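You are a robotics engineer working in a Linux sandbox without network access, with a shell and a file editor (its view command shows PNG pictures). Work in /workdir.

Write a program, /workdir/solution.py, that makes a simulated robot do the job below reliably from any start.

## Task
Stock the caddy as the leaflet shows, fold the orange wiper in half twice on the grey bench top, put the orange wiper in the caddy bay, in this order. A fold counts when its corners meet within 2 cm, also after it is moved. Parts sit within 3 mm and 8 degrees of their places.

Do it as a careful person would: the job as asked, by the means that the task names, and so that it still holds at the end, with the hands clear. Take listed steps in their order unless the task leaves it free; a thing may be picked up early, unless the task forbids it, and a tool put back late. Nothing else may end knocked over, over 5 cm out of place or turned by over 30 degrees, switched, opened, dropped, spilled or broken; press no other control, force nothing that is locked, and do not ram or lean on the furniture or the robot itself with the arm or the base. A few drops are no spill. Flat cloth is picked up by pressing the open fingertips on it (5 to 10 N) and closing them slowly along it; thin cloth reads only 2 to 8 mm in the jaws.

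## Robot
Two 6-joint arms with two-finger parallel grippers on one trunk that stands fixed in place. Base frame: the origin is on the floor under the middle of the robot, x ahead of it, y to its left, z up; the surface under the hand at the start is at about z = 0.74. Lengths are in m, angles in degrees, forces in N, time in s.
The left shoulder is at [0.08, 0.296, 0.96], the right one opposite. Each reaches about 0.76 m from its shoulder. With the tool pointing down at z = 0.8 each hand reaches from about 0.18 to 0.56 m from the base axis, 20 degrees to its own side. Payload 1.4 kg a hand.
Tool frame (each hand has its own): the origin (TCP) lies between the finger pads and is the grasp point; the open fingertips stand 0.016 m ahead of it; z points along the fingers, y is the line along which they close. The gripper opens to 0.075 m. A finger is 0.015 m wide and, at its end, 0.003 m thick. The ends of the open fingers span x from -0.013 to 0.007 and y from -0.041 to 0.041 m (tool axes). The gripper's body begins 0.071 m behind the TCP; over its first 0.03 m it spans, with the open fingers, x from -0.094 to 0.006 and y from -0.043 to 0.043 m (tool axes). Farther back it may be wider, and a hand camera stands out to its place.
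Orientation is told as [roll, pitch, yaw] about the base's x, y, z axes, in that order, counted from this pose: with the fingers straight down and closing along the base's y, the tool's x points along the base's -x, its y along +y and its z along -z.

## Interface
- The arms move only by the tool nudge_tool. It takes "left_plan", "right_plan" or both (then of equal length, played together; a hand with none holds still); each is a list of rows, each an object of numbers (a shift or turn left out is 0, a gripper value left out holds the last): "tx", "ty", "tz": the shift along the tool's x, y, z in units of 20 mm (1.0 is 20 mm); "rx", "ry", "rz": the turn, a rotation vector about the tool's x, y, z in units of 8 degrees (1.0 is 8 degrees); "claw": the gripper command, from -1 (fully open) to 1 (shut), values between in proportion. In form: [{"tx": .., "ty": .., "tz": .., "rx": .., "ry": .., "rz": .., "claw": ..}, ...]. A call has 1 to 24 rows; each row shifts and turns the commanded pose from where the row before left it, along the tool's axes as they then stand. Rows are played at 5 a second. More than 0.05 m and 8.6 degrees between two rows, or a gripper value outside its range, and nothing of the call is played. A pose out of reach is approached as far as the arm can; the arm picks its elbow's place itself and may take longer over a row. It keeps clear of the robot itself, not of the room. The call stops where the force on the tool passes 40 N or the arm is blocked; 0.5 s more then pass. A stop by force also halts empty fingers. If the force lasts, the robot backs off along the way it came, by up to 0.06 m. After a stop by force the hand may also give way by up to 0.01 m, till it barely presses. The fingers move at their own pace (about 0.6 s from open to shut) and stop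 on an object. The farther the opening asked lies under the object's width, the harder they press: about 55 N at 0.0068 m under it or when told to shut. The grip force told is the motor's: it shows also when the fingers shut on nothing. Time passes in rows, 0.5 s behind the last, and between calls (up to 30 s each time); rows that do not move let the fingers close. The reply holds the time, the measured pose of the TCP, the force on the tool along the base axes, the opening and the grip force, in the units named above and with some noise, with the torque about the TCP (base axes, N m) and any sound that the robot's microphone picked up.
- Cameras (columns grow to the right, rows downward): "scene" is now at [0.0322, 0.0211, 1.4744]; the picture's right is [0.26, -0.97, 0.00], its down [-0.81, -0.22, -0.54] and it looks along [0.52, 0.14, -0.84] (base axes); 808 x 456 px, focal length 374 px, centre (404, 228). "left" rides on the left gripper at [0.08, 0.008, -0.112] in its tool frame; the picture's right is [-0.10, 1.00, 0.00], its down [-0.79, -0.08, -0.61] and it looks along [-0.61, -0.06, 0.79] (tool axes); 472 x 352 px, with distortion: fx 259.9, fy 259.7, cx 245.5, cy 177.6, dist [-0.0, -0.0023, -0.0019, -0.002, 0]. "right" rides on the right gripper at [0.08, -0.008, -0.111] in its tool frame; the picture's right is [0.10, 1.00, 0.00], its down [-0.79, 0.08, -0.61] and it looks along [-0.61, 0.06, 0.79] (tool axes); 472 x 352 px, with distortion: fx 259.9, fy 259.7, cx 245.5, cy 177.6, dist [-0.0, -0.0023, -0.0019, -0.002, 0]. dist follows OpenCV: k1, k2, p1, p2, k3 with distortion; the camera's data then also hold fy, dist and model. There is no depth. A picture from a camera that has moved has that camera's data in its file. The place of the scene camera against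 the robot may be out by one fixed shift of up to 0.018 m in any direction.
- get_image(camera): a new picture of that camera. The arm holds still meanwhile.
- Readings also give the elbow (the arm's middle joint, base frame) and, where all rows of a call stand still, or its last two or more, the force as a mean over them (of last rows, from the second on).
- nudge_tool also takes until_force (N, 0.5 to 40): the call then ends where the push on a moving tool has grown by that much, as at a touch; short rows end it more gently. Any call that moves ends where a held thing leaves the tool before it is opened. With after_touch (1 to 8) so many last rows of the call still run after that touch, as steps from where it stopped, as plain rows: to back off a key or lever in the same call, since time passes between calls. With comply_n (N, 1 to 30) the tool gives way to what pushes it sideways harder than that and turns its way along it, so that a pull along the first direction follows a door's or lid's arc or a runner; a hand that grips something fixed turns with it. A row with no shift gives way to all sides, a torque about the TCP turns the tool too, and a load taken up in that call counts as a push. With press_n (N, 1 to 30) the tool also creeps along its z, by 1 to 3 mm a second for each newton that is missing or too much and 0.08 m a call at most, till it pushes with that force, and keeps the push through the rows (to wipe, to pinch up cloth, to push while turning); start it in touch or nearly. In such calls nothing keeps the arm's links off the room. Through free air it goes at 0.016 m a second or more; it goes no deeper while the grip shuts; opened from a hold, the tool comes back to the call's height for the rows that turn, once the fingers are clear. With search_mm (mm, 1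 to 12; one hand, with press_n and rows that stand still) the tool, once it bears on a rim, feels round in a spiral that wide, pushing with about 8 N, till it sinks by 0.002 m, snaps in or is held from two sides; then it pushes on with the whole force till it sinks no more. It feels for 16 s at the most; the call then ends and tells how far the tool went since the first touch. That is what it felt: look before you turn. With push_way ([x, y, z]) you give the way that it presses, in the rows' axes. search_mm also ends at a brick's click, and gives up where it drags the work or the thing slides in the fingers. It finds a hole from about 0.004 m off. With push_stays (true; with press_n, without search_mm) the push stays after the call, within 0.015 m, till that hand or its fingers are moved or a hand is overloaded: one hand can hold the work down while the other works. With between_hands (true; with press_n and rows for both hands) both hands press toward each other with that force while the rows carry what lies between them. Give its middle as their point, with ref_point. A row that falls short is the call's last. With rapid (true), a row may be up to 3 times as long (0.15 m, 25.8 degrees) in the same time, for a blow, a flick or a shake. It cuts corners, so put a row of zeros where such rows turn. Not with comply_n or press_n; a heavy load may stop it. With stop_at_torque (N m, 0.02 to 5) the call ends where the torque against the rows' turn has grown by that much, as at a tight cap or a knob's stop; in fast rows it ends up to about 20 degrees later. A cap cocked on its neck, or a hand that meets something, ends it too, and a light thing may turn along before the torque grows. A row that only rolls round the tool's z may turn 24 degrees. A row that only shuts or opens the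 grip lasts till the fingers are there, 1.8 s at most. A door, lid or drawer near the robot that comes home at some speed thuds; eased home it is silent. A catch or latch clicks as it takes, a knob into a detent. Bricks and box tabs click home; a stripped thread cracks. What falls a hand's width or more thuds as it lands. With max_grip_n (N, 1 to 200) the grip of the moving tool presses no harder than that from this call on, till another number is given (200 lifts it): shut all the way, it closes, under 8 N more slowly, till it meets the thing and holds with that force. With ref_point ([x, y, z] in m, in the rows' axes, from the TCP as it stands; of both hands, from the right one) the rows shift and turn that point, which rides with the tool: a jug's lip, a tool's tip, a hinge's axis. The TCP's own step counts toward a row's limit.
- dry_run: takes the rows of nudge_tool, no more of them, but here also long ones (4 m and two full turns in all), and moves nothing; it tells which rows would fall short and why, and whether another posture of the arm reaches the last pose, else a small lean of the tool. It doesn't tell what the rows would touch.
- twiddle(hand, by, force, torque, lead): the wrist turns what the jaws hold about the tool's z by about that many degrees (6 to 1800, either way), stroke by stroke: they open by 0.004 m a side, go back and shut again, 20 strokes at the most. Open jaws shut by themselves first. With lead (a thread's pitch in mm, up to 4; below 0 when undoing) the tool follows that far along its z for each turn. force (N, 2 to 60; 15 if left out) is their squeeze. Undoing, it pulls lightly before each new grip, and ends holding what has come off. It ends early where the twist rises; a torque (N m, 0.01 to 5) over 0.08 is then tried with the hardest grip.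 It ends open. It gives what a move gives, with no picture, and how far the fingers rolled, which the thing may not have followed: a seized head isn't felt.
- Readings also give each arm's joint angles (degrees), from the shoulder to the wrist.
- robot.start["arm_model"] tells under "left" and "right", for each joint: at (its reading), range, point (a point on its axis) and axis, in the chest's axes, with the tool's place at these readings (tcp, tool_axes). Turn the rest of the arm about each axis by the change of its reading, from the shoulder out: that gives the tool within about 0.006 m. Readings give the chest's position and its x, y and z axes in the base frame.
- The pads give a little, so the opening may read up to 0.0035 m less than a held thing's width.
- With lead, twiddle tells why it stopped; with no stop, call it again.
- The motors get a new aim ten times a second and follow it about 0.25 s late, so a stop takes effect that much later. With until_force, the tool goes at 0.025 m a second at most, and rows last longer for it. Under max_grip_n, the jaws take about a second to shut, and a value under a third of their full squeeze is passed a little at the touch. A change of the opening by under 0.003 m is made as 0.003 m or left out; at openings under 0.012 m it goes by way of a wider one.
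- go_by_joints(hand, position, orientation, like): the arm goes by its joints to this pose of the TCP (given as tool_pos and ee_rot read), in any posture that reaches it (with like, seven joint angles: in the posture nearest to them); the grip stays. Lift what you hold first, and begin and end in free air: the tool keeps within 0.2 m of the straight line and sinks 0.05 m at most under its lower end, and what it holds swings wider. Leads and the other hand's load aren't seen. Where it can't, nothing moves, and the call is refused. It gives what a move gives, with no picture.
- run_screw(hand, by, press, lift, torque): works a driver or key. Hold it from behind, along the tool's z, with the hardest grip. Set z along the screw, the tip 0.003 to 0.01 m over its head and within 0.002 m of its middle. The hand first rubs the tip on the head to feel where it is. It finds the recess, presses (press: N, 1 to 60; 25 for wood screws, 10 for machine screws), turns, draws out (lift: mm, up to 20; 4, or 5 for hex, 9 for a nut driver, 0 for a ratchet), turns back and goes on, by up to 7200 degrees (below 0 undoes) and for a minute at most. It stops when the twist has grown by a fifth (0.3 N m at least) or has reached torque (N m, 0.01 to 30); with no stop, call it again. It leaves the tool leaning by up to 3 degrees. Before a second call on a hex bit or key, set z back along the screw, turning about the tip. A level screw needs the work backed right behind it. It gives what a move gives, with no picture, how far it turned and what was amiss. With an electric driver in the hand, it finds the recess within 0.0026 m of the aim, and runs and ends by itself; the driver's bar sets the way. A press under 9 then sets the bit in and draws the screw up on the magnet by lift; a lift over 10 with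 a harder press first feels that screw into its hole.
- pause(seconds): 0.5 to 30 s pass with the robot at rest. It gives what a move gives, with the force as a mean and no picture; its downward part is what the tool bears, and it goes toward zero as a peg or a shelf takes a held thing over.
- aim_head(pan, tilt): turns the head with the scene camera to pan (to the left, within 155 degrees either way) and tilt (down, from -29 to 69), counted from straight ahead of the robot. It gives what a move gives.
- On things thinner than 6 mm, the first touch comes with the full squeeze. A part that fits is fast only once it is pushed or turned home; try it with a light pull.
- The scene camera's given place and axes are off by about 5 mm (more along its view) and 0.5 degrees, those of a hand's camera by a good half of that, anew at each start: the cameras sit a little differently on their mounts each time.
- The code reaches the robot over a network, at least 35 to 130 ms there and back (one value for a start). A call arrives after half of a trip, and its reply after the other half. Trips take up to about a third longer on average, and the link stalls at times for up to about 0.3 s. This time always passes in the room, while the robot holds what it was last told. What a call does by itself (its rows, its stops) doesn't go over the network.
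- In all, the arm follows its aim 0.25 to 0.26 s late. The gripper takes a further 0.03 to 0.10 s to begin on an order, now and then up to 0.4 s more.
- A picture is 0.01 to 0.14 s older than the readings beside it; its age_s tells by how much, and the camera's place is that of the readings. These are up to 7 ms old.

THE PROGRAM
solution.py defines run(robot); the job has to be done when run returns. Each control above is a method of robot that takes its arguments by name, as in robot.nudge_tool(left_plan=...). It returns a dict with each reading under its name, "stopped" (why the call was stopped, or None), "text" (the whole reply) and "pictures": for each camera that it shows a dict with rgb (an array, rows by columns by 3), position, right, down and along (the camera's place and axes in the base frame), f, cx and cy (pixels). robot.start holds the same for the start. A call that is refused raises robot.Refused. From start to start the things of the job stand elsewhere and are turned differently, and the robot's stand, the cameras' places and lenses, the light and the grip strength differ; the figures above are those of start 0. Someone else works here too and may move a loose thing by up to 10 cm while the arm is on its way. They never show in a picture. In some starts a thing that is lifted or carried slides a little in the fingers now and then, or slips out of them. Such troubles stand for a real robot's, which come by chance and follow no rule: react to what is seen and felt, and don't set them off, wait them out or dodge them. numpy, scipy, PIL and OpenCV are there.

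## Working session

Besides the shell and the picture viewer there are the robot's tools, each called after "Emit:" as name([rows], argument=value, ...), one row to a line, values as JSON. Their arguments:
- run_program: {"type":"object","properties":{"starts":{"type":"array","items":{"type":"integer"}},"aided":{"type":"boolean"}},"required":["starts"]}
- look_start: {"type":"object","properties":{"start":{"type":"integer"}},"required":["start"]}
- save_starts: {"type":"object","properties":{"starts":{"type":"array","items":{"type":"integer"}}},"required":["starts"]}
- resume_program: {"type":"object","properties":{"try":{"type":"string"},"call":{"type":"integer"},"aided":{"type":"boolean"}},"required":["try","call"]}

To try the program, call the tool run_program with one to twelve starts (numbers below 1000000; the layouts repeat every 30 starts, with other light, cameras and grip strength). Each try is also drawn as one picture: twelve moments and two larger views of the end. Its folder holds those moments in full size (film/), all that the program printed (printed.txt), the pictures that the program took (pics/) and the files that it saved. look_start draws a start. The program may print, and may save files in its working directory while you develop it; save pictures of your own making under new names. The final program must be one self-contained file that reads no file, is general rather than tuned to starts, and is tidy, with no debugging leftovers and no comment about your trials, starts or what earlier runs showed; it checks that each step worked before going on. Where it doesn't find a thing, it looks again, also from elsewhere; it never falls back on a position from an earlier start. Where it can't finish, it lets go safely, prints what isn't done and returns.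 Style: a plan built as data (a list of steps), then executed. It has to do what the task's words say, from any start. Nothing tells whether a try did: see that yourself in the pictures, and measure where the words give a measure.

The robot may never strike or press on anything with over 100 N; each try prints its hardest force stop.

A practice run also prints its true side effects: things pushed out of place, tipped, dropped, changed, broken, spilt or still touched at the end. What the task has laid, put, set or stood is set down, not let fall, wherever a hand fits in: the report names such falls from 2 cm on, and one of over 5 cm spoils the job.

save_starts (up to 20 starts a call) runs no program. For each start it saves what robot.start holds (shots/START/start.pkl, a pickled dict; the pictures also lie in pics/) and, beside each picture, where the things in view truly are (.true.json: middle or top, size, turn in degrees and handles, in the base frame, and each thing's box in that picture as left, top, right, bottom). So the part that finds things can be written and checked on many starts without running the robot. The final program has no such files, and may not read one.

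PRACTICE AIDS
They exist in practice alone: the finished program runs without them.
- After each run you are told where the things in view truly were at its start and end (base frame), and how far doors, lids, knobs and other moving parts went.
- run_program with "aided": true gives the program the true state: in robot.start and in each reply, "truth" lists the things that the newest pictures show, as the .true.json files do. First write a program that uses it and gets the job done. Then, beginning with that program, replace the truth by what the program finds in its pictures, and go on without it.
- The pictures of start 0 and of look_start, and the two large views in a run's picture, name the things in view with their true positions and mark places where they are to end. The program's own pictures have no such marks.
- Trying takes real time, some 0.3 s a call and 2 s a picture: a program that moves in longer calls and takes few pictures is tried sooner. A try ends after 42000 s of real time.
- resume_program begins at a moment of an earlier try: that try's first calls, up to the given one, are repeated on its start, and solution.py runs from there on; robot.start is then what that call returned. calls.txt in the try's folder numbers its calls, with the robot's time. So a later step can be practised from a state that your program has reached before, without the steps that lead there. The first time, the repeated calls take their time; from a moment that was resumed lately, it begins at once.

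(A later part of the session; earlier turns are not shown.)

```bash
cd /workdir/dev; cat src/40_room.py dbg.py c16.py build.py L.sh crop.py; cat src/20_view.py; ls
```

```text
# ---------------------------------------------------------------- keeping clear

# Balls along an arm: shares of shoulder, elbow and the two wrist points, and the radius.
ARM_BALLS = np.array([(0, 1 - s, s, 0, 0.045) for s in np.linspace(0, 1, 6)] + [(0, 0, 0.3, 0.7, 0.042)])
TRUNK = (-0.3, -0.44, 0.825), (0.16, 0.44, 0.94)
TWEAKS = np.array(list(product(range(-70, 71, 10), range(-70, 71, 10), (-30, 0, 30))), float)


def other(hand):
    return "left" if hand == "right" else "right"


def box_distance(points, low, high):
    outside = np.maximum(np.subtract(low, points), points - high)
    return np.linalg.norm(np.maximum(outside, 0), axis=-1) + np.minimum(outside.max(-1), 0)


def arm_balls(hand, points, axes, opening):
    """Middles and radii of balls that fill hand and arm at these tool points and axes."""
    balls = hand_balls(hand, opening)
    joints = arm_points(hand, solve_arm(hand, points, axes)[0])
    middles = [points[..., None, :] + balls[:, :3] @ np.swapaxes(axes, -1, -2), ARM_BALLS[:, :4] @ joints]
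    return np.concatenate(middles, -2), np.r_[balls[:, 3], ARM_BALLS[:, 4]]


def balls_at(hand, pose, opening=0.04):
    return arm_balls(hand, pose[:3, 3], pose[:3, :3], opening)


def balls_apart(balls, others):
    """The least gap between each of many sets of balls and one other set."""
    (middles, radii), (other_middles, other_radii) = balls, others
    gaps = (cdist(middles.reshape(-1, 3), other_middles) - other_radii).min(1)
    return (gaps.reshape(middles.shape[:-1]) - radii).min(-1)


@dataclass
class Room:
    """What stands on and around the bench."""

    caddy: np.ndarray
    front: float
    wall: float
    leaflet: tuple
    parts: dict = field(default_factory=dict)

    def distance(self, points, but=None):
        """How far points are from everything other than the bench top."""
        local = carry(np.linalg.inv(self.caddy), points)
        outer = box_distance(local, np.r_[-CADDY_HALF, 0], np.r_[CADDY_HALF, DECK_Z])
        bay = box_distance(local - BAY_MIDDLE, (-BAY_HALF, -BAY_HALF, 0), (BAY_HALF, BAY_HALF, 2))
        gaps = [np.maximum(outer, -bay), self.wall - points[..., 1], box_distance(points, *self.leaflet),
                box_distance(points, *TRUNK)]
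        return np.min(gaps + [part.distance(points) for kind, part in self.parts.items() if kind != but], 0)

    def clearance(self, balls, but=None):
        """The least gap that balls leave; the fingers' small ones may come down to the bench."""
        middles, radii = balls
        above = np.where(radii > 0.0075, middles[..., 2] - BENCH_Z, np.inf)
        return (np.minimum(self.distance(middles, but), above) - radii).min(-1)


def crowding(gaps, wanted):
    """A cost that is nothing at the wanted gap and steep toward no gap."""
    return 30 * (np.maximum(wanted - gaps, 0) / wanted) ** 2 + 300 * (gaps < 0.15 * wanted)


def plan_track(room, hand, wishes, others, opening, free_end=True):
    """Poses that keep the wished fingertip places, turned as little as reach and clearance need.

    The first wish is where the hand is; others lists the other arm's balls at each wish.
    """
    turns = Rotation.from_rotvec(TWEAKS, degrees=True).as_matrix()
    changes = cdist(TWEAKS, TWEAKS, "sqeuclidean") / 20**2
    sizes = (TWEAKS**2).sum(1) / 35**2
    total, layers = np.where(sizes > 0, np.inf, 0), []
    for wish, beside in zip(wishes[1:], others[1:]):
        axes = turns @ wish[:3, :3]
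        points = tip_of(wish) - tip_in(axes)
        fits = in_reach(hand, points, axes, spare=0.012, room=6)
        costs = sizes + 2000 + 5000 * np.maximum(0.012 - solve_arm(hand, points, axes)[1], 0)
        if fits.any():
            balls = arm_balls(hand, points[fits], axes[fits], opening)
            costs[fits] = (sizes[fits] + crowding(room.clearance(balls), 0.02)
                           + crowding(balls_apart(balls, beside), 0.05))
        through = total[:, None] + changes
        layers.append((through.argmin(0), points, axes))
        total = through.min(0) + costs
    choice, track = total.argmin() if free_end else sizes.argmin(), []
    dbg('track', hand, len(wishes), round(total[choice], 1))  #dbg
    for before, points, axes in reversed(layers):
        track.insert(0, pose_of(points[choice], axes[choice]))
        choice = before[choice]
    return track


def plan_tracks(rig, room, wishes, free_end=True, opening=0.0):
    """Tracks for one hand or both through equally many wished poses."""
    count = len(next(iter(wishes.values())))
    tracks = {hand: [arm.pose] + list(wishes.get(hand, [arm.pose] * count)) for hand, arm in rig.arms.items()}
    for hand in wishes:
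        beside = [balls_at(other(hand), pose) for pose in tracks[other(hand)]]
        tracks[hand][1:] = plan_track(room, hand, tracks[hand], beside, max(rig.arms[hand].opening, opening), free_end)
    return {hand: tracks[hand][1:] for hand in wishes}


def follow(rig, room, wishes, free_end=True, **options):
    tracks = plan_tracks(rig, room, wishes, free_end, options.get("opening") or 0.0)
    stopped = rig.move(tracks, **options)
    if stopped or max(gap(rig.arms[hand].pose, track[-1])[0] for hand, track in tracks.items()) > 0.03:
        raise Trouble(f"a move was cut short ({stopped or 'out of reach'})")


def heading_for(hand, pose):
    """The tool's heading if it were stood upright, counted from the way that its arm points."""
    x, z = pose[:3, 0], pose[:3, 2]
    radial = heading_of(pose[:3, 3] - arm_root(hand))
    return radial + wrapped(heading_of(-x - x[2] / (1 - z[2]) * (z - UP)) - radial)


def turning(hand, start, end, share):
    """Axes part of the way between two poses, going round by the side that the wrist allows."""
    first, last = heading_for(hand, start), heading_for(hand, end)
    untwisted = blend(start @ turn_about_z(first), end @ turn_about_z(last), share)
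    return (untwisted @ turn_about_z(-first - share * (last - first)))[:3, :3]


def tip_in(axes):
    """The lowest point between the fingertips, from the TCP."""
    return axes @ FINGER_END + axes[..., :, 0] * np.clip(-0.1 * axes[..., 2:, 0], 0, 0.007)


def tip_of(pose):
    return pose[:3, 3] + tip_in(pose[:3, :3])


def at_tip(tip, axes):
    return pose_of(tip - tip_in(axes), axes)


def arch(hand, start, end, height, count=8):
    """Wished poses that rise to a height, cross over and come down."""
    first, last = tip_of(start), tip_of(end)
    tops = [at_height(tip, max(tip[2], height)) for tip in (first, last)]
    shares = np.linspace(0, 1, count - 1)
    return [at_tip(tops[0] + share * (tops[1] - tops[0]), turning(hand, start, end, share)) for share in shares] + [end]


def travel(rig, room, goals, height=BENCH_Z + 0.13, **options):
    ways = {hand: arch(hand, rig.arms[hand].pose, goal, height) for hand, goal in goals.items()}
    follow(rig, room, ways, free_end=False, **options)


# ---- dev only
import pickle as _pk, time as _time, os as _os
np.set_printoptions(precision=4, suppress=True, linewidth=200)
class _D: n=0; t0=_time.time(); truth={}; calls=0; time=0; on=True; last=None; tag=''
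def dbg(*a):
    if _D.on: print(f'[{_time.time()-_D.t0:.0f}s c{_D.calls} t{_D.time}]',*a,file=open('log.txt','a'))
    else: print(*a)
def dbg_move(rig,hand,reply,options):
    arm=rig.arms[hand]
    print(f'c{_D.calls} t{reply["time"]}',hand,'at',arm.point,'off',np.round((arm.read[:3,3]-pose_at(hand,arm.aim)[:3,3])*1e3,1),np.round(arm.angles-arm.aim,2),'F',arm.force,'open',arm.opening,options,reply['stopped'],
          [l for l in reply['text'].split('\n') if not l.startswith(('left_','right_','time:','chest','head pan')) and 'joints allow' not in l],file=open('moves.txt','a'))
def dbg_view(rig,camera,view):
    d=dict(vars(view)); d['rgb']=np.clip(np.round(view.rgb),0,255).astype(np.uint8)
    view.n=_D.n
    _pk.dump(dict(view=d,cam=camera,truth=_D.truth,calls=_D.calls),open(f'v{_D.n:03d}_{camera}.pkl','wb')); _D.n+=1
def dbg_save(name,**k):
    if _D.on: _pk.dump(k,open(f's{_D.n:03d}_{name}.pkl','wb'))
def dbg_img(name,im):
    if _D.on: cv2.imwrite(f'i{_D.n:03d}_{name}.png',np.clip(im,0,255).astype(np.uint8)[...,::-1])
class Rec:
    def __init__(s,r):
        s._r=r; s.start=r.start; s.Refused=r.Refused; s._t(r.start)
    def _t(s,rep):
        _D.last=rep; _D.time=rep.get('time',_D.time)
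        _D.truth={**_D.truth,**{t['name']:t for t in rep.get('truth') or []}}
    def __getattr__(s,n):
        def f(**k):
            rep=getattr(s._r,n)(**k); _D.calls+=1; s._t(rep); return rep
        return f
def load_view(f):
    d=_pk.load(open(f,'rb')); v=View.__new__(View); vars(v).update(d['view']); v.rgb=v.rgb.astype(np.float32); v.truth=d['truth']; v.cam=d['cam']; v.calls=d['calls']; return v
def start_sig(robot):
    p=robot.start['pictures']; return tuple(np.round(np.r_[p['scene']['position'],robot.start['head pan, tilt']],3).tolist())
def dev_setup(robot,park=True):
    rig=Rig(robot); sig=start_sig(robot) if 'left' in robot.start.get('pictures',{}) else None
    if park:
        rig.swing({h:park_pose(h) for h in SIDE}); rig.take(robot.aim_head(pan=0,tilt=57))
    if sig in _CAL or (sig is None and _USE):
        c=_CAL[sig or _USE]
        for h,a in rig.arms.items(): a.errors,a.camera_error=map(np.array,c['arms'][h])
        rig.scene_error=np.array(c['scene']); caddy=np.array(c['caddy'])
    else:
        view=rig.look('scene'); seen=find_caddy(view)
        caddy=calibrate(rig,dev_room(seen))
        rig.scene_error=fit_scene_camera(view,caddy,seen)
    dbg_save('cal',sig=sig,caddy=caddy,arms={h:(a.errors,a.camera_error) for h,a in rig.arms.items()},scene=rig.scene_error)
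    _D.caddy=caddy
    return rig,caddy
def mine(points): return np.array(points)
def W(tag=''):
    if 'orange wiper' not in _D.truth: return
    w=_D.truth['orange wiper']; c=mine(w['own_corners']); dbg('wiper',tag,np.round(c,3).tolist(),w['lies_open'],w['top_z'],'sides',np.round(np.linalg.norm(c-np.roll(c,1,0),axis=1),3)); return c
def dev_room(caddy):
    cx,cy=caddy[:2,3]
    return Room(caddy,cx-0.19,cy+0.385,((cx+(0.27 if cx<0.37 else 0.235),cy-0.36,0.7),(cx+0.5,cy+0.22,1.06)),{k:Part(k,at_height(carry(caddy,k.socket),BAY_Z)) for k in KINDS})
def FE(tag):
    c=W(tag)
    if c is None: return
    d=lambda i,j:np.linalg.norm(c[i]-c[j]); dbg(tag,'fold1 err',np.round(min([d(0,1),d(2,3)],[d(0,3),d(1,2)],key=max),4),'all',round(max(d(i,j) for i in range(4) for j in range(i)),4))
def survey(rig,tag):
    o=Outline(rig.look('scene')); dbg(tag,round(o.area,4),[(np.round(c.point[:2],3).tolist(),round(c.angle),c.lengths.tolist(),round(float(c.blunt),3)) for c in o.corners]); FE(tag); return o
def flatten(rig,room,o):
    cx,cy=room.caddy[:2,3]; x0=max(room.front+0.03,0.30); y1=cy-0.165
    cs={h:o.corner_near(o.farthest(45*SIDE[h])) for h in SIDE}
    holds=choose_holds(room,{h:[p for w in c.ways for p in clips_at(c,w,0)] for h,c in cs.items()})
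    hover_over(rig,room,holds,0.03); close_on(rig,holds)
    lay_wiper(rig,room,{'left':np.array([x0+0.014,y1-0.04,0.747]),'right':np.array([x0+0.014,y1-0.25,0.747])},{h:k.axes for h,k in holds.items()},180,0.275,0.05,0.29)
    [rig.look(h) for h in SIDE]; release(rig,room,{h:level(180-65*SIDE[h]) for h in SIDE}); park(rig,room)
def run(robot):
    rig,caddy=dev_setup(robot,park=False); room=dev_room(caddy); cx,cy=caddy[:2,3]; room.parts={}
    travel(rig,room,{k:park_pose(k) for k in SIDE},opening=0.04)
    o=survey(rig,'flat0'); flatten(rig,room,o)
    o=survey(rig,'flat'); fold_over(rig,room,o,-90,1,{'left':-1,'right':1})
    o=survey(rig,'strip'); fold_over(rig,room,o,0,2,{'left':1,'right':-1})
    o=survey(rig,'square')
#!/usr/bin/env python3
"""build.py [exp.py|dev|final] [start to use when resuming] : solution.py from src/ (+ dbg + experiment); also lib.py for offline use"""
import sys,glob,os,re,pickle
import numpy as np
os.chdir(os.path.dirname(os.path.abspath(__file__)))
src=''.join(open(f).read() for f in sorted(glob.glob('src/*.py')))
cal=pickle.load(open('calcache.pkl','rb')) if os.path.exists('calcache.pkl') else {}
L=lambda a:np.round(a,6).tolist()
for f in sorted(glob.glob('../runs/*/s*_cal.pkl')):
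    c=pickle.load(open(f,'rb'))
    if c.get('sig') and len(c['arms']['left'][0])==12: cal[c['sig']]=dict(start=int(f.split('/')[2].split('start')[1]),caddy=L(c['caddy']),scene=L(c['scene']),arms={h:(L(a),L(b)) for h,(a,b) in c['arms'].items()})
pickle.dump(cal,open('calcache.pkl','wb'))
use=[s for s,c in cal.items() if len(sys.argv)>2 and c['start']==int(sys.argv[2])]
d=open('dbg.py').read()+f'\n_CAL={cal!r}\n_USE={use[0] if use else None}\n'
open('lib.py','w').write(src+'\n'+d+'\n_D.on=False\n')
if len(sys.argv)>1:
    if sys.argv[1]=='final':
        out=''.join(l for l in src.splitlines(True) if not l.rstrip().endswith('#dbg')).rstrip()+'\n'
    else:
        out=src+'\n'+d+'\n'+(open(sys.argv[1]).read() if sys.argv[1]!='dev' else '')+'\n_run=run\ndef run(robot):\n    try: _run(Rec(robot))\n    except Exception:\n        import traceback; dbg(traceback.format_exc()[-900:])\n'
    compile(out,'solution.py','exec'); open('../solution.py','w').write(out)
#!/bin/bash
# L.sh RUN [cols] [scale] [lo] [hi] [filter]
cd /workdir/dev; grep -v "] track .* [0-9]\{1,2\}\.[0-9]$" ../runs/$1/log.txt | grep -v "${X:-zzz}" | grep -v '^    ~\|^    \^' | sed 's/np.float64//g; s/array//g; s/\[[0-9]*s c/[c/' | cut -c1-${C:-230}; python3 mv.py $1 ${4:-0} ${5:-999} ${2:-5} ${3:-1} $6
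from lib import *
import sys,glob
run=sys.argv[1]; ims=[]; S=float(sys.argv[3]) if len(sys.argv)>3 else 2; cols=int(sys.argv[4]) if len(sys.argv)>4 else 4
for n in sys.argv[2].split(','):
    v=load_view(glob.glob(f'../runs/{run}/v{int(n):03d}_*.pkl')[0]); im=v.rgb[::-1,::-1] if v.cam!='scene' else v.rgb
    im=im[110:290,120:340] if v.cam!='scene' else cv2.resize(im[150:420,330:660],(220,180),interpolation=cv2.INTER_AREA)
    im=cv2.resize(np.ascontiguousarray(im),None,fx=S,fy=S,interpolation=cv2.INTER_CUBIC); im=np.clip(im*1.25,0,255).astype(np.uint8)[...,::-1].copy(); cv2.putText(im,n,(2,14),0,0.5,(0,255,0)); ims.append(im)
while len(ims)%cols: ims.append(ims[0]*0)
cv2.imwrite('../view/v.png',np.vstack([np.hstack(ims[i:i+cols]) for i in range(0,len(ims),cols)]))
# ---------------------------------------------------------------- pictures


class View:
    """A picture without lens distortion, and the pose of its camera."""

    def __init__(self, picture):
        self.focal = np.array([picture["f"], picture.get("fy", picture["f"])])
        self.centre = np.array([picture["cx"], picture["cy"]])
        self.rgb = picture["rgb"].astype(np.float32)
        if "dist" in picture:
            matrix = np.r_[np.c_[np.diag(self.focal), self.centre], [UP]]
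            maps = cv2.initUndistortRectifyMap(matrix, np.asarray(picture["dist"], float), None, matrix,
                                               self.rgb.shape[1::-1], cv2.CV_32FC1)
            self.rgb = cv2.remap(self.rgb, *maps, cv2.INTER_LINEAR, borderMode=cv2.BORDER_REPLICATE)
        axes = np.stack([picture["right"], picture["down"], picture["along"]], 1)
        self.given = self.pose = pose_of(picture["position"], Rotation.from_matrix(axes).as_matrix())
        self.read = self.slack = self.tool = self.opening = None

    @property
    def eye(self):
        return self.pose[:3, 3]

    @cached_property
    def smooth(self):
        return blurred(self.rgb, 0.7)

    def project(self, points, pose=None):
        pose = self.pose if pose is None else pose
        local = (np.asarray(points) - pose[:3, 3]) @ pose[:3, :3]
        return local[..., :2] / np.maximum(local[..., 2:], 1e-3) * self.focal + self.centre

    def rays(self, pixels):
        flat = (np.asarray(pixels, float) - self.centre) / self.focal
        return unit(np.concatenate([flat, np.ones_like(flat[..., :1])], -1) @ self.pose[:3, :3].T)

    def on_plane(self, pixels, z):
        rays = self.rays(pixels)
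        return self.eye + rays * (z - self.eye[2]) / np.minimum(rays[..., 2:], -1e-3)

    def inside(self, pixels, border=2):
        return ((pixels >= border) & (pixels < np.array(self.rgb.shape[1::-1]) - 1 - border)).all(-1)

    def sample(self, pixels, image=None):
        image = self.rgb if image is None else image
        places = pixels.reshape(-1, pixels.shape[-2], 2).astype(np.float32)
        values = cv2.remap(image, places, None, cv2.INTER_LINEAR, borderMode=cv2.BORDER_REPLICATE)
        return values.reshape(pixels.shape[:-1] + image.shape[2:])


class Chart:
    """A level grid of cells; rows run along the base's x, columns along its y."""

    def __init__(self, low, high, cell):
        self.low, self.cell = np.array(low[:2], float), cell
        self.shape = tuple(np.ceil((np.array(high[:2]) - self.low) / cell).astype(int) + 1)

    def points(self, z):
        places = self.place(np.moveaxis(np.indices(self.shape), 0, -1))
        return np.concatenate([places, np.full(self.shape + (1,), z)], -1)

    def place(self, cells):
        return self.low + np.asarray(cells) * self.cell

    def cells(self, points):
        return (np.asarray(points)[..., :2] - self.low) / self.cell

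    def read(self, values, points, outside=0.0):
        cells = np.moveaxis(self.cells(points), -1, 0)
        return ndimage.map_coordinates(values.astype(float), cells, order=1, cval=outside)


def blurred(image, sigma):
    return cv2.GaussianBlur(image.astype(np.float32), (0, 0), sigma)


def tint(rgb):
    """Colour without brightness."""
    logs = np.log(np.asarray(rgb, np.float32) + 20)
    return logs - logs.mean(-1, keepdims=True)


def largest_patch(mask):
    labels, count = ndimage.label(mask)
    return labels == 1 + np.argmax(np.bincount(labels.ravel())[1:]) if count else mask


def peaks(scores, places):
    """Where each row of scores is highest, between the evenly spaced places; how high; if inside."""
    best = np.clip(scores.argmax(1), 1, len(places) - 2)
    before, top, after = (scores[np.arange(len(best)), best + k] for k in (-1, 0, 1))
    share = np.clip((before - after) / np.minimum(2 * (before - 2 * top + after), -1e-6), -1, 1)
    return places[best] + share * (places[1] - places[0]), top, (top >= before) & (top >= after)


def image_normals(view, points, tangents, pose=None):
    """Pixels of points on a curve and the curve's unit normals in the picture."""
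    pixels = view.project(points, pose)
    along = view.project(points + 1e-4 * tangents, pose) - pixels
    return pixels, unit(np.stack([along[..., 1], -along[..., 0]], -1))


L.sh
build.py
c1.py
c10.py
c11.py
c12.py
c12lib.py
c13.py
c14.py
c14lib.py
c15.py
c16.py
c2.py
c3.py
c4.py
c5.py
c6.py
c7.py
c8.py
c8lib.py
c9.py
cal.pkl
calcache.pkl
crop.py
cu.py
dbg.py
e1.py
e2.py
e3.py
e4.py
e5.py
e6.py
explore.py
f1.py
f2.py
f3.py
fit1.py
fit2.py
fit3.py
fit4.py
fit5.py
geo0.py
hand0.py
kin.py
lib.py
mock.py
mont.py
mv.py
old_arm.py
old_wiper.py
old_wiper2.py
old_wiper3.py
p1.py
p1fit.py
parts0.py
parts1.py
src
t1.py
t2.py
tips0.py
trk.py
tu.py
```

```bash
cd /workdir/dev; cat mock.py f2.py; cat mv.py; grep -n "def park_pose" -A6 src/30_deck.py; sed -n 1,45p src/25_things.py
```

```text
from lib import *
import lib
class MockRig(Rig):
    def __init__(s):
        s.arms={h:Arm(h) for h in SIDE}; s.log=[]
        for h,a in s.arms.items(): a.force=np.zeros(3); a.opening=0.003; s.put(h,park_pose(h))
    def put(s,h,g): a=s.arms[h]; a.angles=a.aim=joints_at(h,g); a.read=pose_at(h,a.aim)
    def play(s,ways,*a,**k):
        for goals in zip(*ways.values()):
            for h,g in zip(ways,goals): s.put(h,g)
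            s.log.append({h:a.read for h,a in s.arms.items()})
    def look(s,c): pass
def desc(p):
    z=p[:3,2]; return f"tip{np.round(tip_of(p),2)} hd{heading_of(-p[:3,0]):.0f} tilt{np.degrees(np.arccos(-z[2])):.0f}>{heading_of(z):.0f}"
def report(rig,room,every=3):
    worst=[9,9,9]
    for i,l in enumerate(rig.log):
        b={h:balls_at(h,p,0.01) for h,p in l.items()}; sp=[solve_arm(h,p[:3,3],p[:3,:3])[1] for h,p in l.items()]; cl=[room.clearance(b[h]) for h in l]; g=balls_apart(*b.values()); worst=np.minimum(worst,[min(sp),min(cl),g])
        if every and (i%every==0 or i==len(rig.log)-1): print(i,'|'.join(desc(p)+f" sp{s:.3f} cl{c:.3f}" for p,s,c in zip(l.values(),sp,cl)),f"gap{g:.3f}")
    print('rows',len(rig.log),'worst spare,clear,gap',worst); rig.log=[]
lib.W=lambda *a:None
class FakeOutline:
    def __init__(s,x0,x1,y0,y1):
        P=np.array([[x0,y0,WIPER_Z],[x1,y0,WIPER_Z],[x1,y1,WIPER_Z],[x0,y1,WIPER_Z]]); s.points=P; s.middle=P.mean(0)
        s.corners=[Corner(P[i],unit(np.array([P[(i+1)%4]-P[i],P[i-1]-P[i]])),np.array([.3,.3]),0) for i in range(4)]
    farthest=Outline.farthest; corner_near=Outline.corner_near
class Echo:
    def __init__(s,v): pass
    def corner_near(s,p): return Corner(p,None,None,0)
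def quiet(keep=('chosen',)):
    lib.dbg=lambda *a:print(*a) if a[0] in keep or (a[0]=='track' and a[-1]>100) else None
from mock import *
quiet(); lib.Outline=Echo
for cx,cy,x0,y1 in ((.348,.055,.30,-.11),(.498,.055,.335,-.11),(.448,.205,.285,.04)):
    print('----',cx,cy); room=dev_room(pose_of([cx,cy,0])); rig=MockRig()
    for o,args in ((FakeOutline(x0,x0+.295,y1-.295,y1),(-90,1,{'left':-1,'right':1})),(FakeOutline(x0,x0+.295,y1-.155,y1-.01),(0,2,{'left':1,'right':-1}))):
        try: fold_over(rig,room,o,*args)
        except Trouble as e: print('TROUBLE',e)
        report(rig,room,0)
import sys,pickle,cv2,numpy as np,glob
from mont import mont
def vimg(f,box=None):
    d=pickle.load(open(f,'rb')); im=d['view']['rgb'][...,::-1]
    if d['cam']!='scene': im=cv2.resize(np.ascontiguousarray(im[::-1,::-1]),(348,260),interpolation=cv2.INTER_AREA)
    else: im=im[100:360,320:668] if box is None else im[box[1]:box[3],box[0]:box[2]]
    im=np.ascontiguousarray(im); cv2.putText(im,f.split('/')[-1][:-4],(3,12),0,0.45,(0,0,255),1); return im
if __name__=='__main__':
    lo,hi=int(sys.argv[2]),int(sys.argv[3]); cols=int(sys.argv[4]); sc=float(sys.argv[5]); ims=[]
    for run in sys.argv[1].split(','):
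        fs=[f for f in sorted(glob.glob(f'../runs/{run}/v*.pkl')) if lo<=int(f.split('/')[-1][1:4])<=hi and (len(sys.argv)<7 or sys.argv[6] in f)]
        ims+=[vimg(f) for f in fs]; ims+=[ims[0]*0]*(-len(ims)%cols)
    mont(ims,'../view/v.png',cols,sc)
239:def park_pose(hand):
240-    return tool_pose([0.28, 0.29 * SIDE[hand], 1.14], 0, 55)
241-
242-
243-def deck_viewpoints(room, hand, count=11):
244-    """Tool poses as unlike as can be, clear of everything, from which the hand's camera sees the deck."""
245-    deck = carry(room.caddy, [0.096, 0.0, DECK_Z])
# ---------------------------------------------------------------- the caddy and its parts

CADDY_HALF = np.array([0.15, 0.10])
DECK_Z = BENCH_Z + 0.024
BAY_Z = BENCH_Z + 0.004
BAY_MIDDLE, BAY_HALF = np.array([-0.05, 0.0, 0.0]), 0.096

# How the parts' paints look beside a bench top of (128, 128, 128).
PAINTS = {
    "orange": (175, 90, 25), "blue": (40, 75, 160), "yellow": (180, 140, 20), "white": (195, 188, 180),
    "pink": (185, 90, 125), "brown": (125, 72, 38), "green": (18, 100, 35), "black": (35, 34, 34),
    "red": (145, 22, 22), "purple": (85, 40, 125), "gold": (165, 125, 35), "beige": (165, 145, 115),
    "lens": (140, 160, 170),
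}


@dataclass(frozen=True)
class Kind:
    """A part as the leaflet shows it: the step it goes in at, its socket and its shape.

    The shape lists height, radius (both in mm) and the paint of the band that ends there,
    from the foot up; the body's straight side is its first band after the foot's taper.
    """

    name: str
    step: int
    row: int
    column: int
    ring: float
    shape: tuple
    label: tuple = (0, 0)

    @property
    def socket(self):
        """The socket's mouth in the caddy's frame."""
        return np.array([(0.121, 0.072)[self.row], 0.037 * (2 - self.column), DECK_Z])

    @cached_property
    def heights(self):
        return np.array([band[0] for band in self.shape]) / 1000

    @cached_property
    def radii(self):
        return np.array([band[1] for band in self.shape]) / 1000
```

```bash
cd /workdir/dev; cp src/66_folding.py old_fold1.py; cat > src/66_folding.py <<'E'
# ---------------------------------------------------------------- folding the wiper

CLIP_INSET = 0.027
CLIP_ASIDE = 0.014
HALF_SIDE = 0.148


def clips_at(corner, inward, plies, facing=None):
    """Pinches that take a hem beside a corner; those that close square to it cost least."""
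    across, along = sorted(corner.ways, key=lambda way: -way @ inward)
    way = unit(across - along * (across @ along))
    pin = corner.point + along * CLIP_ASIDE + way * (CLIP_INSET if plies else PINCH_OPENING + 0.006)
    ways = {turn: level(heading_of(way) + turn) for turn in range(-20, 21, 10)}
    return [Pinch(pin - each * PINCH_OPENING / 2, each, plies, (turn / 12) ** 2, facing) for turn, each in ways.items()]


def hem_axes(corners):
    """Columns: along a hem from the left hand's corner to the right one's, into the cloth, and up."""
    along = unit(corners["right"].point - corners["left"].point)
    across = np.cross(UP, along)
    return np.stack([along, across * np.sign(across @ sum(corner.ways.sum(0) for corner in corners.values())), UP], 1)


def clip_hem(rig, room, corners, plies, facings):
    """Take a hem at both its corners; returns the holds and the fingertips' offsets in the hem's axes."""
    axes = hem_axes(corners)
    holds = choose_holds(room, {hand: clips_at(corner, axes[:, 1], plies, facings[hand] * axes[:, 0])
                                for hand, corner in corners.items()})
    hover_over(rig, room, holds, 0.05)
    seen = {hand: Outline(rig.look(hand)).corner_near(corner.point) for hand, corner in corners.items()}
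    dbg('corners', {hand: (corners[hand].point[:2], seen[hand].point[:2]) for hand in seen})  #dbg
    holds = {hand: replace(hold, pinch=hold.pinch.moved(pose_of(seen[hand].point - corners[hand].point)))
             for hand, hold in holds.items()}
    ends = close_on(rig, holds)
    return holds, {hand: at_height(ends[hand] - seen[hand].point, 0) @ axes for hand in holds}


@dataclass
class Fold:
    """A fold in the making: the ends of its crease, the way that the held hem goes, and how it is held."""

    ends: dict
    way: np.ndarray
    plies: int
    offsets: dict
    axes: dict

    def tip_for(self, hand, corner):
        """Where a hand's fingertips are when its corner is at a place."""
        along = unit(self.ends["right"] - self.ends["left"])
        return corner + self.offsets[hand][0] * along - self.offsets[hand][1] * self.way

    def track(self, *stations):
        """Fingertip places that lie ahead of the crease and above the bench by so much."""
        return {hand: [self.tip_for(hand, end) + (ahead + self.offsets[hand][1]) * self.way + up * UP
                       for ahead, up in stations] for hand, end in self.ends.items()}


def turn_over(rig, room, fold):
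    """Lay the raised hem on the one that lies on the bench."""
    rig.look('scene'); W('top')  #dbg
    lead_wiper(rig, room, fold.track((-0.012, 0.14), (0.003, 0.105), (0.03, 0.07), (0.06, 0.045)), fold.axes)
    W('hover')  #dbg
    goals = {}
    for hand, end in fold.ends.items():
        target = Outline(rig.look(hand)).corner_near(end + HALF_SIDE * fold.way)
        goals[hand] = fold.tip_for(hand, target.point)
        dbg('target', hand, target.point[:2], round((target.point - end) @ fold.way, 3), fold.offsets[hand])  #dbg
    height = 2 * fold.plies * PLY + 0.002
    lead_wiper(rig, room, {hand: [goal - 0.025 * fold.way + 0.025 * UP, goal - 0.008 * fold.way + 0.012 * UP, goal + height * UP]
                           for hand, goal in goals.items()}, fold.axes, step=0.012)
    rig.settle({hand: at_tip(goal + height * UP, rig.arms[hand].pose[:3, :3]) for hand, goal in goals.items()}, within=0.002)
    [rig.look(hand) for hand in goals]; dbg('placed', {hand: np.round(1e3 * (tips(rig)[hand] - goals[hand]), 1) for hand in goals}); W('placed')  #dbg
    release(rig, room, dict.fromkeys(goals, fold.way))
    [rig.look(hand) for hand in goals]  #dbg
    park(rig, room)


def folding_place(room):
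    """Where the near end of the first crease is to lie: beside the caddy, in reach of both hands."""
    return np.array([max(room.front + 0.03, 0.30), room.caddy[1, 3] - CADDY_HALF[0] - 0.02, WIPER_Z])


def fold_first(rig, room, corners):
    """Lift the open wiper by a hem, draw half of it onto the bench and lay the other half on it."""
    holds, offsets = clip_hem(rig, room, corners, 1, {"left": 1, "right": 1})
    width = np.linalg.norm(corners["right"].point - corners["left"].point)
    turn = turn_about_z(-heading_of(hem_axes(corners)[:, 0]))[:3, :3]
    fold = Fold({"left": folding_place(room), "right": folding_place(room) + width * level(0)}, level(-90), 1, offsets,
                {hand: turn @ hold.axes for hand, hold in holds.items()})
    raise_wiper(rig, room, {hand: track[0] for hand, track in fold.track((0.22, 0.305)).items()}, fold.axes)
    rig.look('scene'); W('hanging')  #dbg
    lead_wiper(rig, room, fold.track((0.19, 0.28), (0.15, 0.255), (0.10, 0.23), (0.04, 0.20), (-0.025, 0.18)), fold.axes)
    turn_over(rig, room, fold)


def fold_second(rig, room, outline):
    """Lift the near end of the folded strip until its middle has come to that place, and lay it on the far end."""
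    corners = {hand: outline.corner_near(outline.farthest(135 * side)) for hand, side in SIDE.items()}
    holds, offsets = clip_hem(rig, room, corners, 2, {"left": 1, "right": -1})
    fold = Fold({hand: corner.point for hand, corner in corners.items()}, hem_axes(corners)[:, 1], 2, offsets,
                {hand: hold.axes for hand, hold in holds.items()})
    lead_wiper(rig, room, fold.track((0.012, 0.05), (0.002, 0.10), (-0.008, 0.14), (-0.02, 0.18)), fold.axes)
    turn_over(rig, room, fold)
E
python3 - <<'E'
import re
f='src/62_handling.py'; s=open(f).read()
s=s.replace("""    cost: float = 0.0

    def moved""","""    cost: float = 0.0
    facing: np.ndarray = None

    def moved""")
s=s.replace("""    against the second, which stays where it is. Without, both draw the top ply into a pleat.
""","""    against the second, which stays where it is. Without, both draw the top ply into a pleat.
    facing, if given, tells which way round the hand has to stand.
""")
s=s.replace("""             for heading in heading_of(pinch.way) + np.array([-90, 90]) for lean in range(-20, 56, 5)]
""","""             for heading in heading_of(pinch.way) + np.array([-90, 90]) for lean in range(-20, 56, 5)
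             if pinch.facing is None or pinch.facing @ level(heading) > 0]
""")
open(f,'w').write(s)
E
cat > f4.py <<'E'
from mock import *
quiet(); lib.Outline=Echo
for cx,cy in ((.348,.055),(.498,.055),(.448,.205)):
    print('----',cx,cy); room=dev_room(pose_of([cx,cy,0])); rig=MockRig(); x0,y1,_=folding_place(room)
    o=FakeOutline(x0,x0+.17,y1-.295,y1)
    try: fold_first(rig,room,{h:o.corner_near(o.farthest(45*s)) for h,s in SIDE.items()})
    except Trouble as e: print('TROUBLE',e)
    report(rig,room,5 if cx>.49 else 0)
    try: fold_second(rig,room,FakeOutline(x0,x0+.295,y1-.15,y1))
    except Trouble as e: print('TROUBLE',e)
    report(rig,room,0)
E
python3 build.py; python3 f4.py
```

```text
---- 0.348 0.055
TROUBLE the hands cannot take the wiper where it lies
rows 0 worst spare,clear,gap [9, 9, 9]
chosen [(np.float64(2.0), -90, 35, array([ 0.309, -0.129])), (np.float64(4.2), 90, 40, array([ 0.309, -0.251]))]
rows 91 worst spare,clear,gap [0.0537 0.0174 0.0507]
---- 0.498 0.055
chosen [(np.float64(4.0), -80, 45, array([ 0.4987, -0.1259])), (np.float64(1.5), -90, 0, array([ 0.499, -0.396]))]
track left 9 345.8
0 tip[0.29 0.29 1.13] hd-0 tilt55>-0 sp0.161 cl0.081|tip[ 0.29 -0.29  1.13] hd0 tilt55>0 sp0.161 cl0.176 gap0.484
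5 tip[0.35 0.17 1.05] hd-24 tilt44>-17 sp0.167 cl0.062|tip[ 0.35 -0.32  1.05] hd-31 tilt39>-0 sp0.162 cl0.158 gap0.404
10 tip[0.41 0.06 0.99] hd-45 tilt39>-42 sp0.136 cl0.122|tip[ 0.41 -0.35  0.98] hd-52 tilt24>-1 sp0.135 cl0.183 gap0.298
15 tip[ 0.46 -0.06  0.92] hd-65 tilt41>-68 sp0.069 cl0.134|tip[ 0.46 -0.38  0.92] hd-75 tilt8>-1 sp0.081 cl0.209 gap0.194
20 tip[ 0.5  -0.13  0.82] hd-79 tilt46>-82 sp0.030 cl0.076|tip[ 0.5  -0.4   0.82] hd-90 tilt1>-174 sp0.053 cl0.129 gap0.145
25 tip[ 0.5  -0.13  0.75] hd-79 tilt46>-82 sp0.037 cl0.033|tip[ 0.5  -0.4   0.75] hd-90 tilt1>-174 sp0.065 cl0.059 gap0.145
30 tip[ 0.48 -0.13  0.75] hd-67 tilt47>-93 sp0.020 cl0.024|tip[ 0.48 -0.4   0.75] hd-90 tilt13>-179 sp0.033 cl0.049 gap0.146
35 tip[ 0.48 -0.13  0.82] hd-53 tilt51>-86 sp0.040 cl0.062|tip[ 0.48 -0.4   0.82] hd-79 tilt2>-174 sp0.062 cl0.123 gap0.162
40 tip[ 0.48 -0.14  0.92] hd-25 tilt49>-67 sp0.034 cl0.161|tip[ 0.48 -0.41  0.92] hd-53 tilt6>-4 sp0.034 cl0.187 gap0.200
45 tip[ 0.43 -0.17  1.  ] hd-8 tilt43>-48 sp0.013 cl0.160|tip[ 0.53 -0.41  1.  ] hd-36 tilt25>-0 sp0.018 cl0.191 gap0.190
50 tip[ 0.38 -0.24  1.05] hd19 tilt51>-48 sp0.018 cl0.155|tip[ 0.59 -0.38  1.05] hd-19 tilt44>-14 sp0.030 cl0.148 gap0.097
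55 tip[ 0.35 -0.32  1.05] hd16 tilt67>-71 sp0.030 cl0.148|tip[ 0.62 -0.34  1.05] hd2 tilt51>-11 sp0.043 cl0.111 gap0.056
60 tip[ 0.35 -0.26  1.  ] hd27 tilt84>-63 sp0.145 cl0.068|tip[ 0.62 -0.27  1.  ] hd2 tilt41>-9 sp0.022 cl0.097 gap0.093
65 tip[ 0.35 -0.19  0.96] hd33 tilt62>-47 sp0.166 cl0.053|tip[ 0.62 -0.19  0.96] hd0 tilt41>-5 sp0.029 cl0.085 gap0.094
70 tip[ 0.35 -0.11  0.93] hd30 tilt47>-18 sp0.135 cl0.037|tip[ 0.62 -0.11  0.93] hd-0 tilt41>-1 sp0.021 cl0.084 gap0.070
75 tip[ 0.35 -0.12  0.85] hd28 tilt46>-10 sp0.133 cl0.026|tip[ 0.62 -0.12  0.85] hd-0 tilt41>0 sp0.053 cl0.084 gap0.085
80 tip[ 0.35 -0.19  0.79] hd28 tilt46>-11 sp0.087 cl0.026|tip[ 0.62 -0.18  0.79] hd-0 tilt31>0 sp0.042 cl0.064 gap0.085
85 tip[ 0.35 -0.22  0.76] hd32 tilt47>-16 sp0.070 cl0.030|tip[ 0.62 -0.22  0.76] hd-2 tilt25>16 sp0.027 cl0.051 gap0.097
90 tip[ 0.35 -0.25  0.76] hd28 tilt46>-11 sp0.030 cl0.033|tip[ 0.62 -0.24  0.75] hd-2 tilt23>26 sp0.015 cl0.045 gap0.068
95 tip[ 0.35 -0.28  0.76] hd34 tilt48>-20 sp0.035 cl0.032|tip[ 0.62 -0.27  0.76] hd-2 tilt23>26 sp0.015 cl0.045 gap0.090
100 tip[ 0.35 -0.28  0.88] hd42 tilt57>-34 sp0.087 cl0.026|tip[ 0.62 -0.27  0.88] hd-2 tilt32>19 sp0.035 cl0.063 gap0.118
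105 tip[ 0.34 -0.12  0.94] hd33 tilt50>-23 sp0.149 cl0.033|tip[ 0.53 -0.28  0.94] hd-2 tilt31>14 sp0.087 cl0.156 gap0.179
110 tip[0.32 0.04 1.01] hd29 tilt53>-16 sp0.211 cl0.052|tip[ 0.44 -0.28  1.01] hd-2 tilt40>7 sp0.151 cl0.163 gap0.289
115 tip[0.3  0.2  1.08] hd21 tilt55>-10 sp0.198 cl0.025|tip[ 0.34 -0.29  1.08] hd-1 tilt49>2 sp0.172 cl0.155 gap0.410
119 tip[0.29 0.29 1.13] hd0 tilt55>0 sp0.161 cl0.081|tip[ 0.29 -0.29  1.13] hd-0 tilt55>-0 sp0.161 cl0.176 gap0.484
rows 120 worst spare,clear,gap [0.0111 0.014  0.0538]
chosen [(np.float64(2.0), -90, 35, array([ 0.347, -0.129])), (np.float64(4.3), 90, 40, array([ 0.347, -0.251]))]
rows 88 worst spare,clear,gap [0.0121 0.0278 0.051 ]
---- 0.448 0.205
chosen [(np.float64(0.7), -90, 15, array([0.461, 0.021])), (np.float64(3.2), -80, 0, array([ 0.4607, -0.2429]))]
rows 116 worst spare,clear,gap [0.0149 0.0233 0.0465]
chosen [(np.float64(2.1), -90, 35, array([0.309, 0.021])), (np.float64(2.8), 90, 40, array([ 0.309, -0.101]))]
rows 88 worst spare,clear,gap [0.0753 0.0261 0.0509]
```

```bash
cd /workdir/dev; cat > c17.py <<'E'
def run(robot):
    rig,caddy=dev_setup(robot,park=False); room=dev_room(caddy); cx,cy=caddy[:2,3]; room.parts={}
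    travel(rig,room,{k:park_pose(k) for k in SIDE},opening=0.04)
    o=survey(rig,'flat'); fold_first(rig,room,{h:o.corner_near(o.farthest(45*s)) for h,s in SIDE.items()})
    o=survey(rig,'strip'); fold_second(rig,room,o)
    o=survey(rig,'square')
E
python3 build.py c17.py 25
```

```text
(no output)
```

Emit:
resume_program(try="025_start25", call=95, aided=true)

```text
start 25: the program ran to its end; ended at 212 s after 19 calls; force stops 0; side effects: press wiper is still touched; picture: runs/042_start25/film.png
truly, at the start (base frame, m): oil bottle middle [0.507, 0.265, 0.784], turned -85.0 degrees; spirit bottle middle [0.41, 0.229, 0.778], turned -69.0 degrees; grease pot middle [0.462, 0.385, 0.764], turned 4.0 degrees; polish bottle middle [0.58, 0.252, 0.774], turned -128.0 degrees; swab tube middle [0.555, 0.142, 0.78], turned 46.0 degrees; brass brush middle [0.453, 0.217, 0.781], turned -90.0 degrees; go gauge middle [0.301, 0.254, 0.773], turned -85.0 degrees; loupe middle [0.197, 0.29, 0.761], turned 62.0 degrees; no-go gauge middle [0.254, 0.328, 0.773], turned -67.0 degrees; bristle brush middle [0.225, 0.215, 0.781], turned -93.0 degrees; orange wiper middle [0.373, -0.197, 0.763], its own corners [[0.375, -0.222, 0.741], [0.304, -0.263, 0.741], [0.411, -0.177, 0.748], [0.425, -0.092, 0.741]], 23% lying open; grey bench top top [0.498, -0.16, 0.74], turned -90.0 degrees; caddy bay top [0.298, 0.055, 0.744], turned -90.0 degrees; care caddy middle [0.348, 0.055, 0.752], turned -90.0 degrees; leaflet middle [0.707, -0.02, 0.873], turned -88.0 degrees
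truly, at the end (base frame, m): polish bottle middle [0.58, 0.252, 0.774], turned -128.0 degrees; swab tube middle [0.555, 0.142, 0.78], turned 46.0 degrees; go gauge middle [0.301, 0.254, 0.773], turned -85.0 degrees; loupe middle [0.197, 0.29, 0.761], turned 62.0 degrees; bristle brush middle [0.225, 0.215, 0.781], turned -93.0 degrees; orange wiper middle [0.436, -0.14, 0.794], its own corners [[0.276, -0.224, 0.744], [0.317, -0.101, 0.877], [0.583, -0.099, 0.902], [0.564, -0.249, 0.742]], 51% lying open; grey bench top top [0.498, -0.16, 0.74], turned -90.0 degrees; caddy bay top [0.298, 0.055, 0.744], turned -90.0 degrees; leaflet middle [0.707, -0.02, 0.873], turned -88.0 degrees; care caddy middle [0.348, 0.055, 0.752], turned -90.0 degrees
```

```bash
cd /workdir/dev; R=$(ls ../runs | tail -1); ./L.sh $R 6 0.9
```

```text
[c2 t185.2] flat 0.0848 [([0.268, -0.387], 97, [0.204, 0.22], 0.003), ([0.547, -0.365], 86, [0.284, 0.156], 0.004), ([0.522, -0.074], 96, [0.292, 0.292], 0.002), ([0.231, -0.095], 89, [0.248, 0.292], 0.004)]
[c2 t185.2] wiper flat [[0.233, -0.096, 0.744], [0.525, -0.072, 0.743], [0.549, -0.362, 0.741], [0.271, -0.386, 0.741]] 0.96 0.758 sides [0.292 0.293 0.291 0.279]
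[c2 t185.2] flat fold1 err [0.2925 0.291 ] all 0.4131
[c2 t185.2] chosen [((4.7), -60, 35, ([ 0.5134, -0.0835])), ((2.1), -75, 15, ([ 0.5362, -0.3484]))]
[c5 t191.4] corners {'left': (([ 0.522 , -0.0741]), ([ 0.5251, -0.0756])), 'right': (([ 0.5468, -0.3647]), ([ 0.5515, -0.3629]))}
[c7 t194.8] touch {'left': (([ 0.8,  2.6, -0.6]), ([-1.2,  1.1,  5.5])), 'right': (([-1.3, -0.6, -2.6]), ([ 1.6, -0.2,  7.5]))}
[c10 t198.2] closed {'left': (([ 4.2, -1.6,  0.1]), 0.0019), 'right': (([-0.9,  0.1, -1.4]), 0.0019)}
[c12 t198.2] wiper closed [[0.233, -0.095, 0.744], [0.506, -0.092, 0.741], [0.528, -0.364, 0.752], [0.271, -0.386, 0.741]] 0.93 0.759 sides [0.293 0.273 0.273 0.258]
[c16 t206.9] wiper hanging [[0.304, -0.335, 0.774], [0.32, -0.333, 1.035], [0.579, -0.335, 1.064], [0.589, -0.363, 0.789]] 0.14 1.064 sides [0.287 0.261 0.261 0.277]
[c18 t210.8] wiper top [[0.277, -0.229, 0.744], [0.319, -0.096, 0.921], [0.582, -0.091, 0.936], [0.564, -0.251, 0.741]] 0.54 0.936 sides [0.288 0.225 0.263 0.253]
[c19 t212.2] (rig,'flat'); fold_first(rig,room,{h:o.corner_near(o.farthest(45*s)) for h,s in SIDE.items()})
                          ~~~~~~~~~~^^^^^^^^^^^^^^^^^^^^^^^^^^^^^^^^^^^^^^^^^^^^^^^^^^^^^^^^^^^^^^^^^^^^^^
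  File "solution.py", line 1649, in fold_first
    turn_over(rig, room, fold)
  File "solution.py", line 1617, in turn_over
    lead_wiper(rig, room, fold.track((-0.012, 0.14), (0.003, 0.105), (0.03, 0.07), (0.06, 0.045)), fold.axes)
  File "solution.py", line 1493, in lead_wiper
    follow(rig, room, wishes, step=step, **options)
  File "solution.py", line 1227, in follow
    raise Trouble(f"a move was cut short ({stopped or 'out of reach'})")
<run_path>.Trouble: a move was cut short (out of reach)
```

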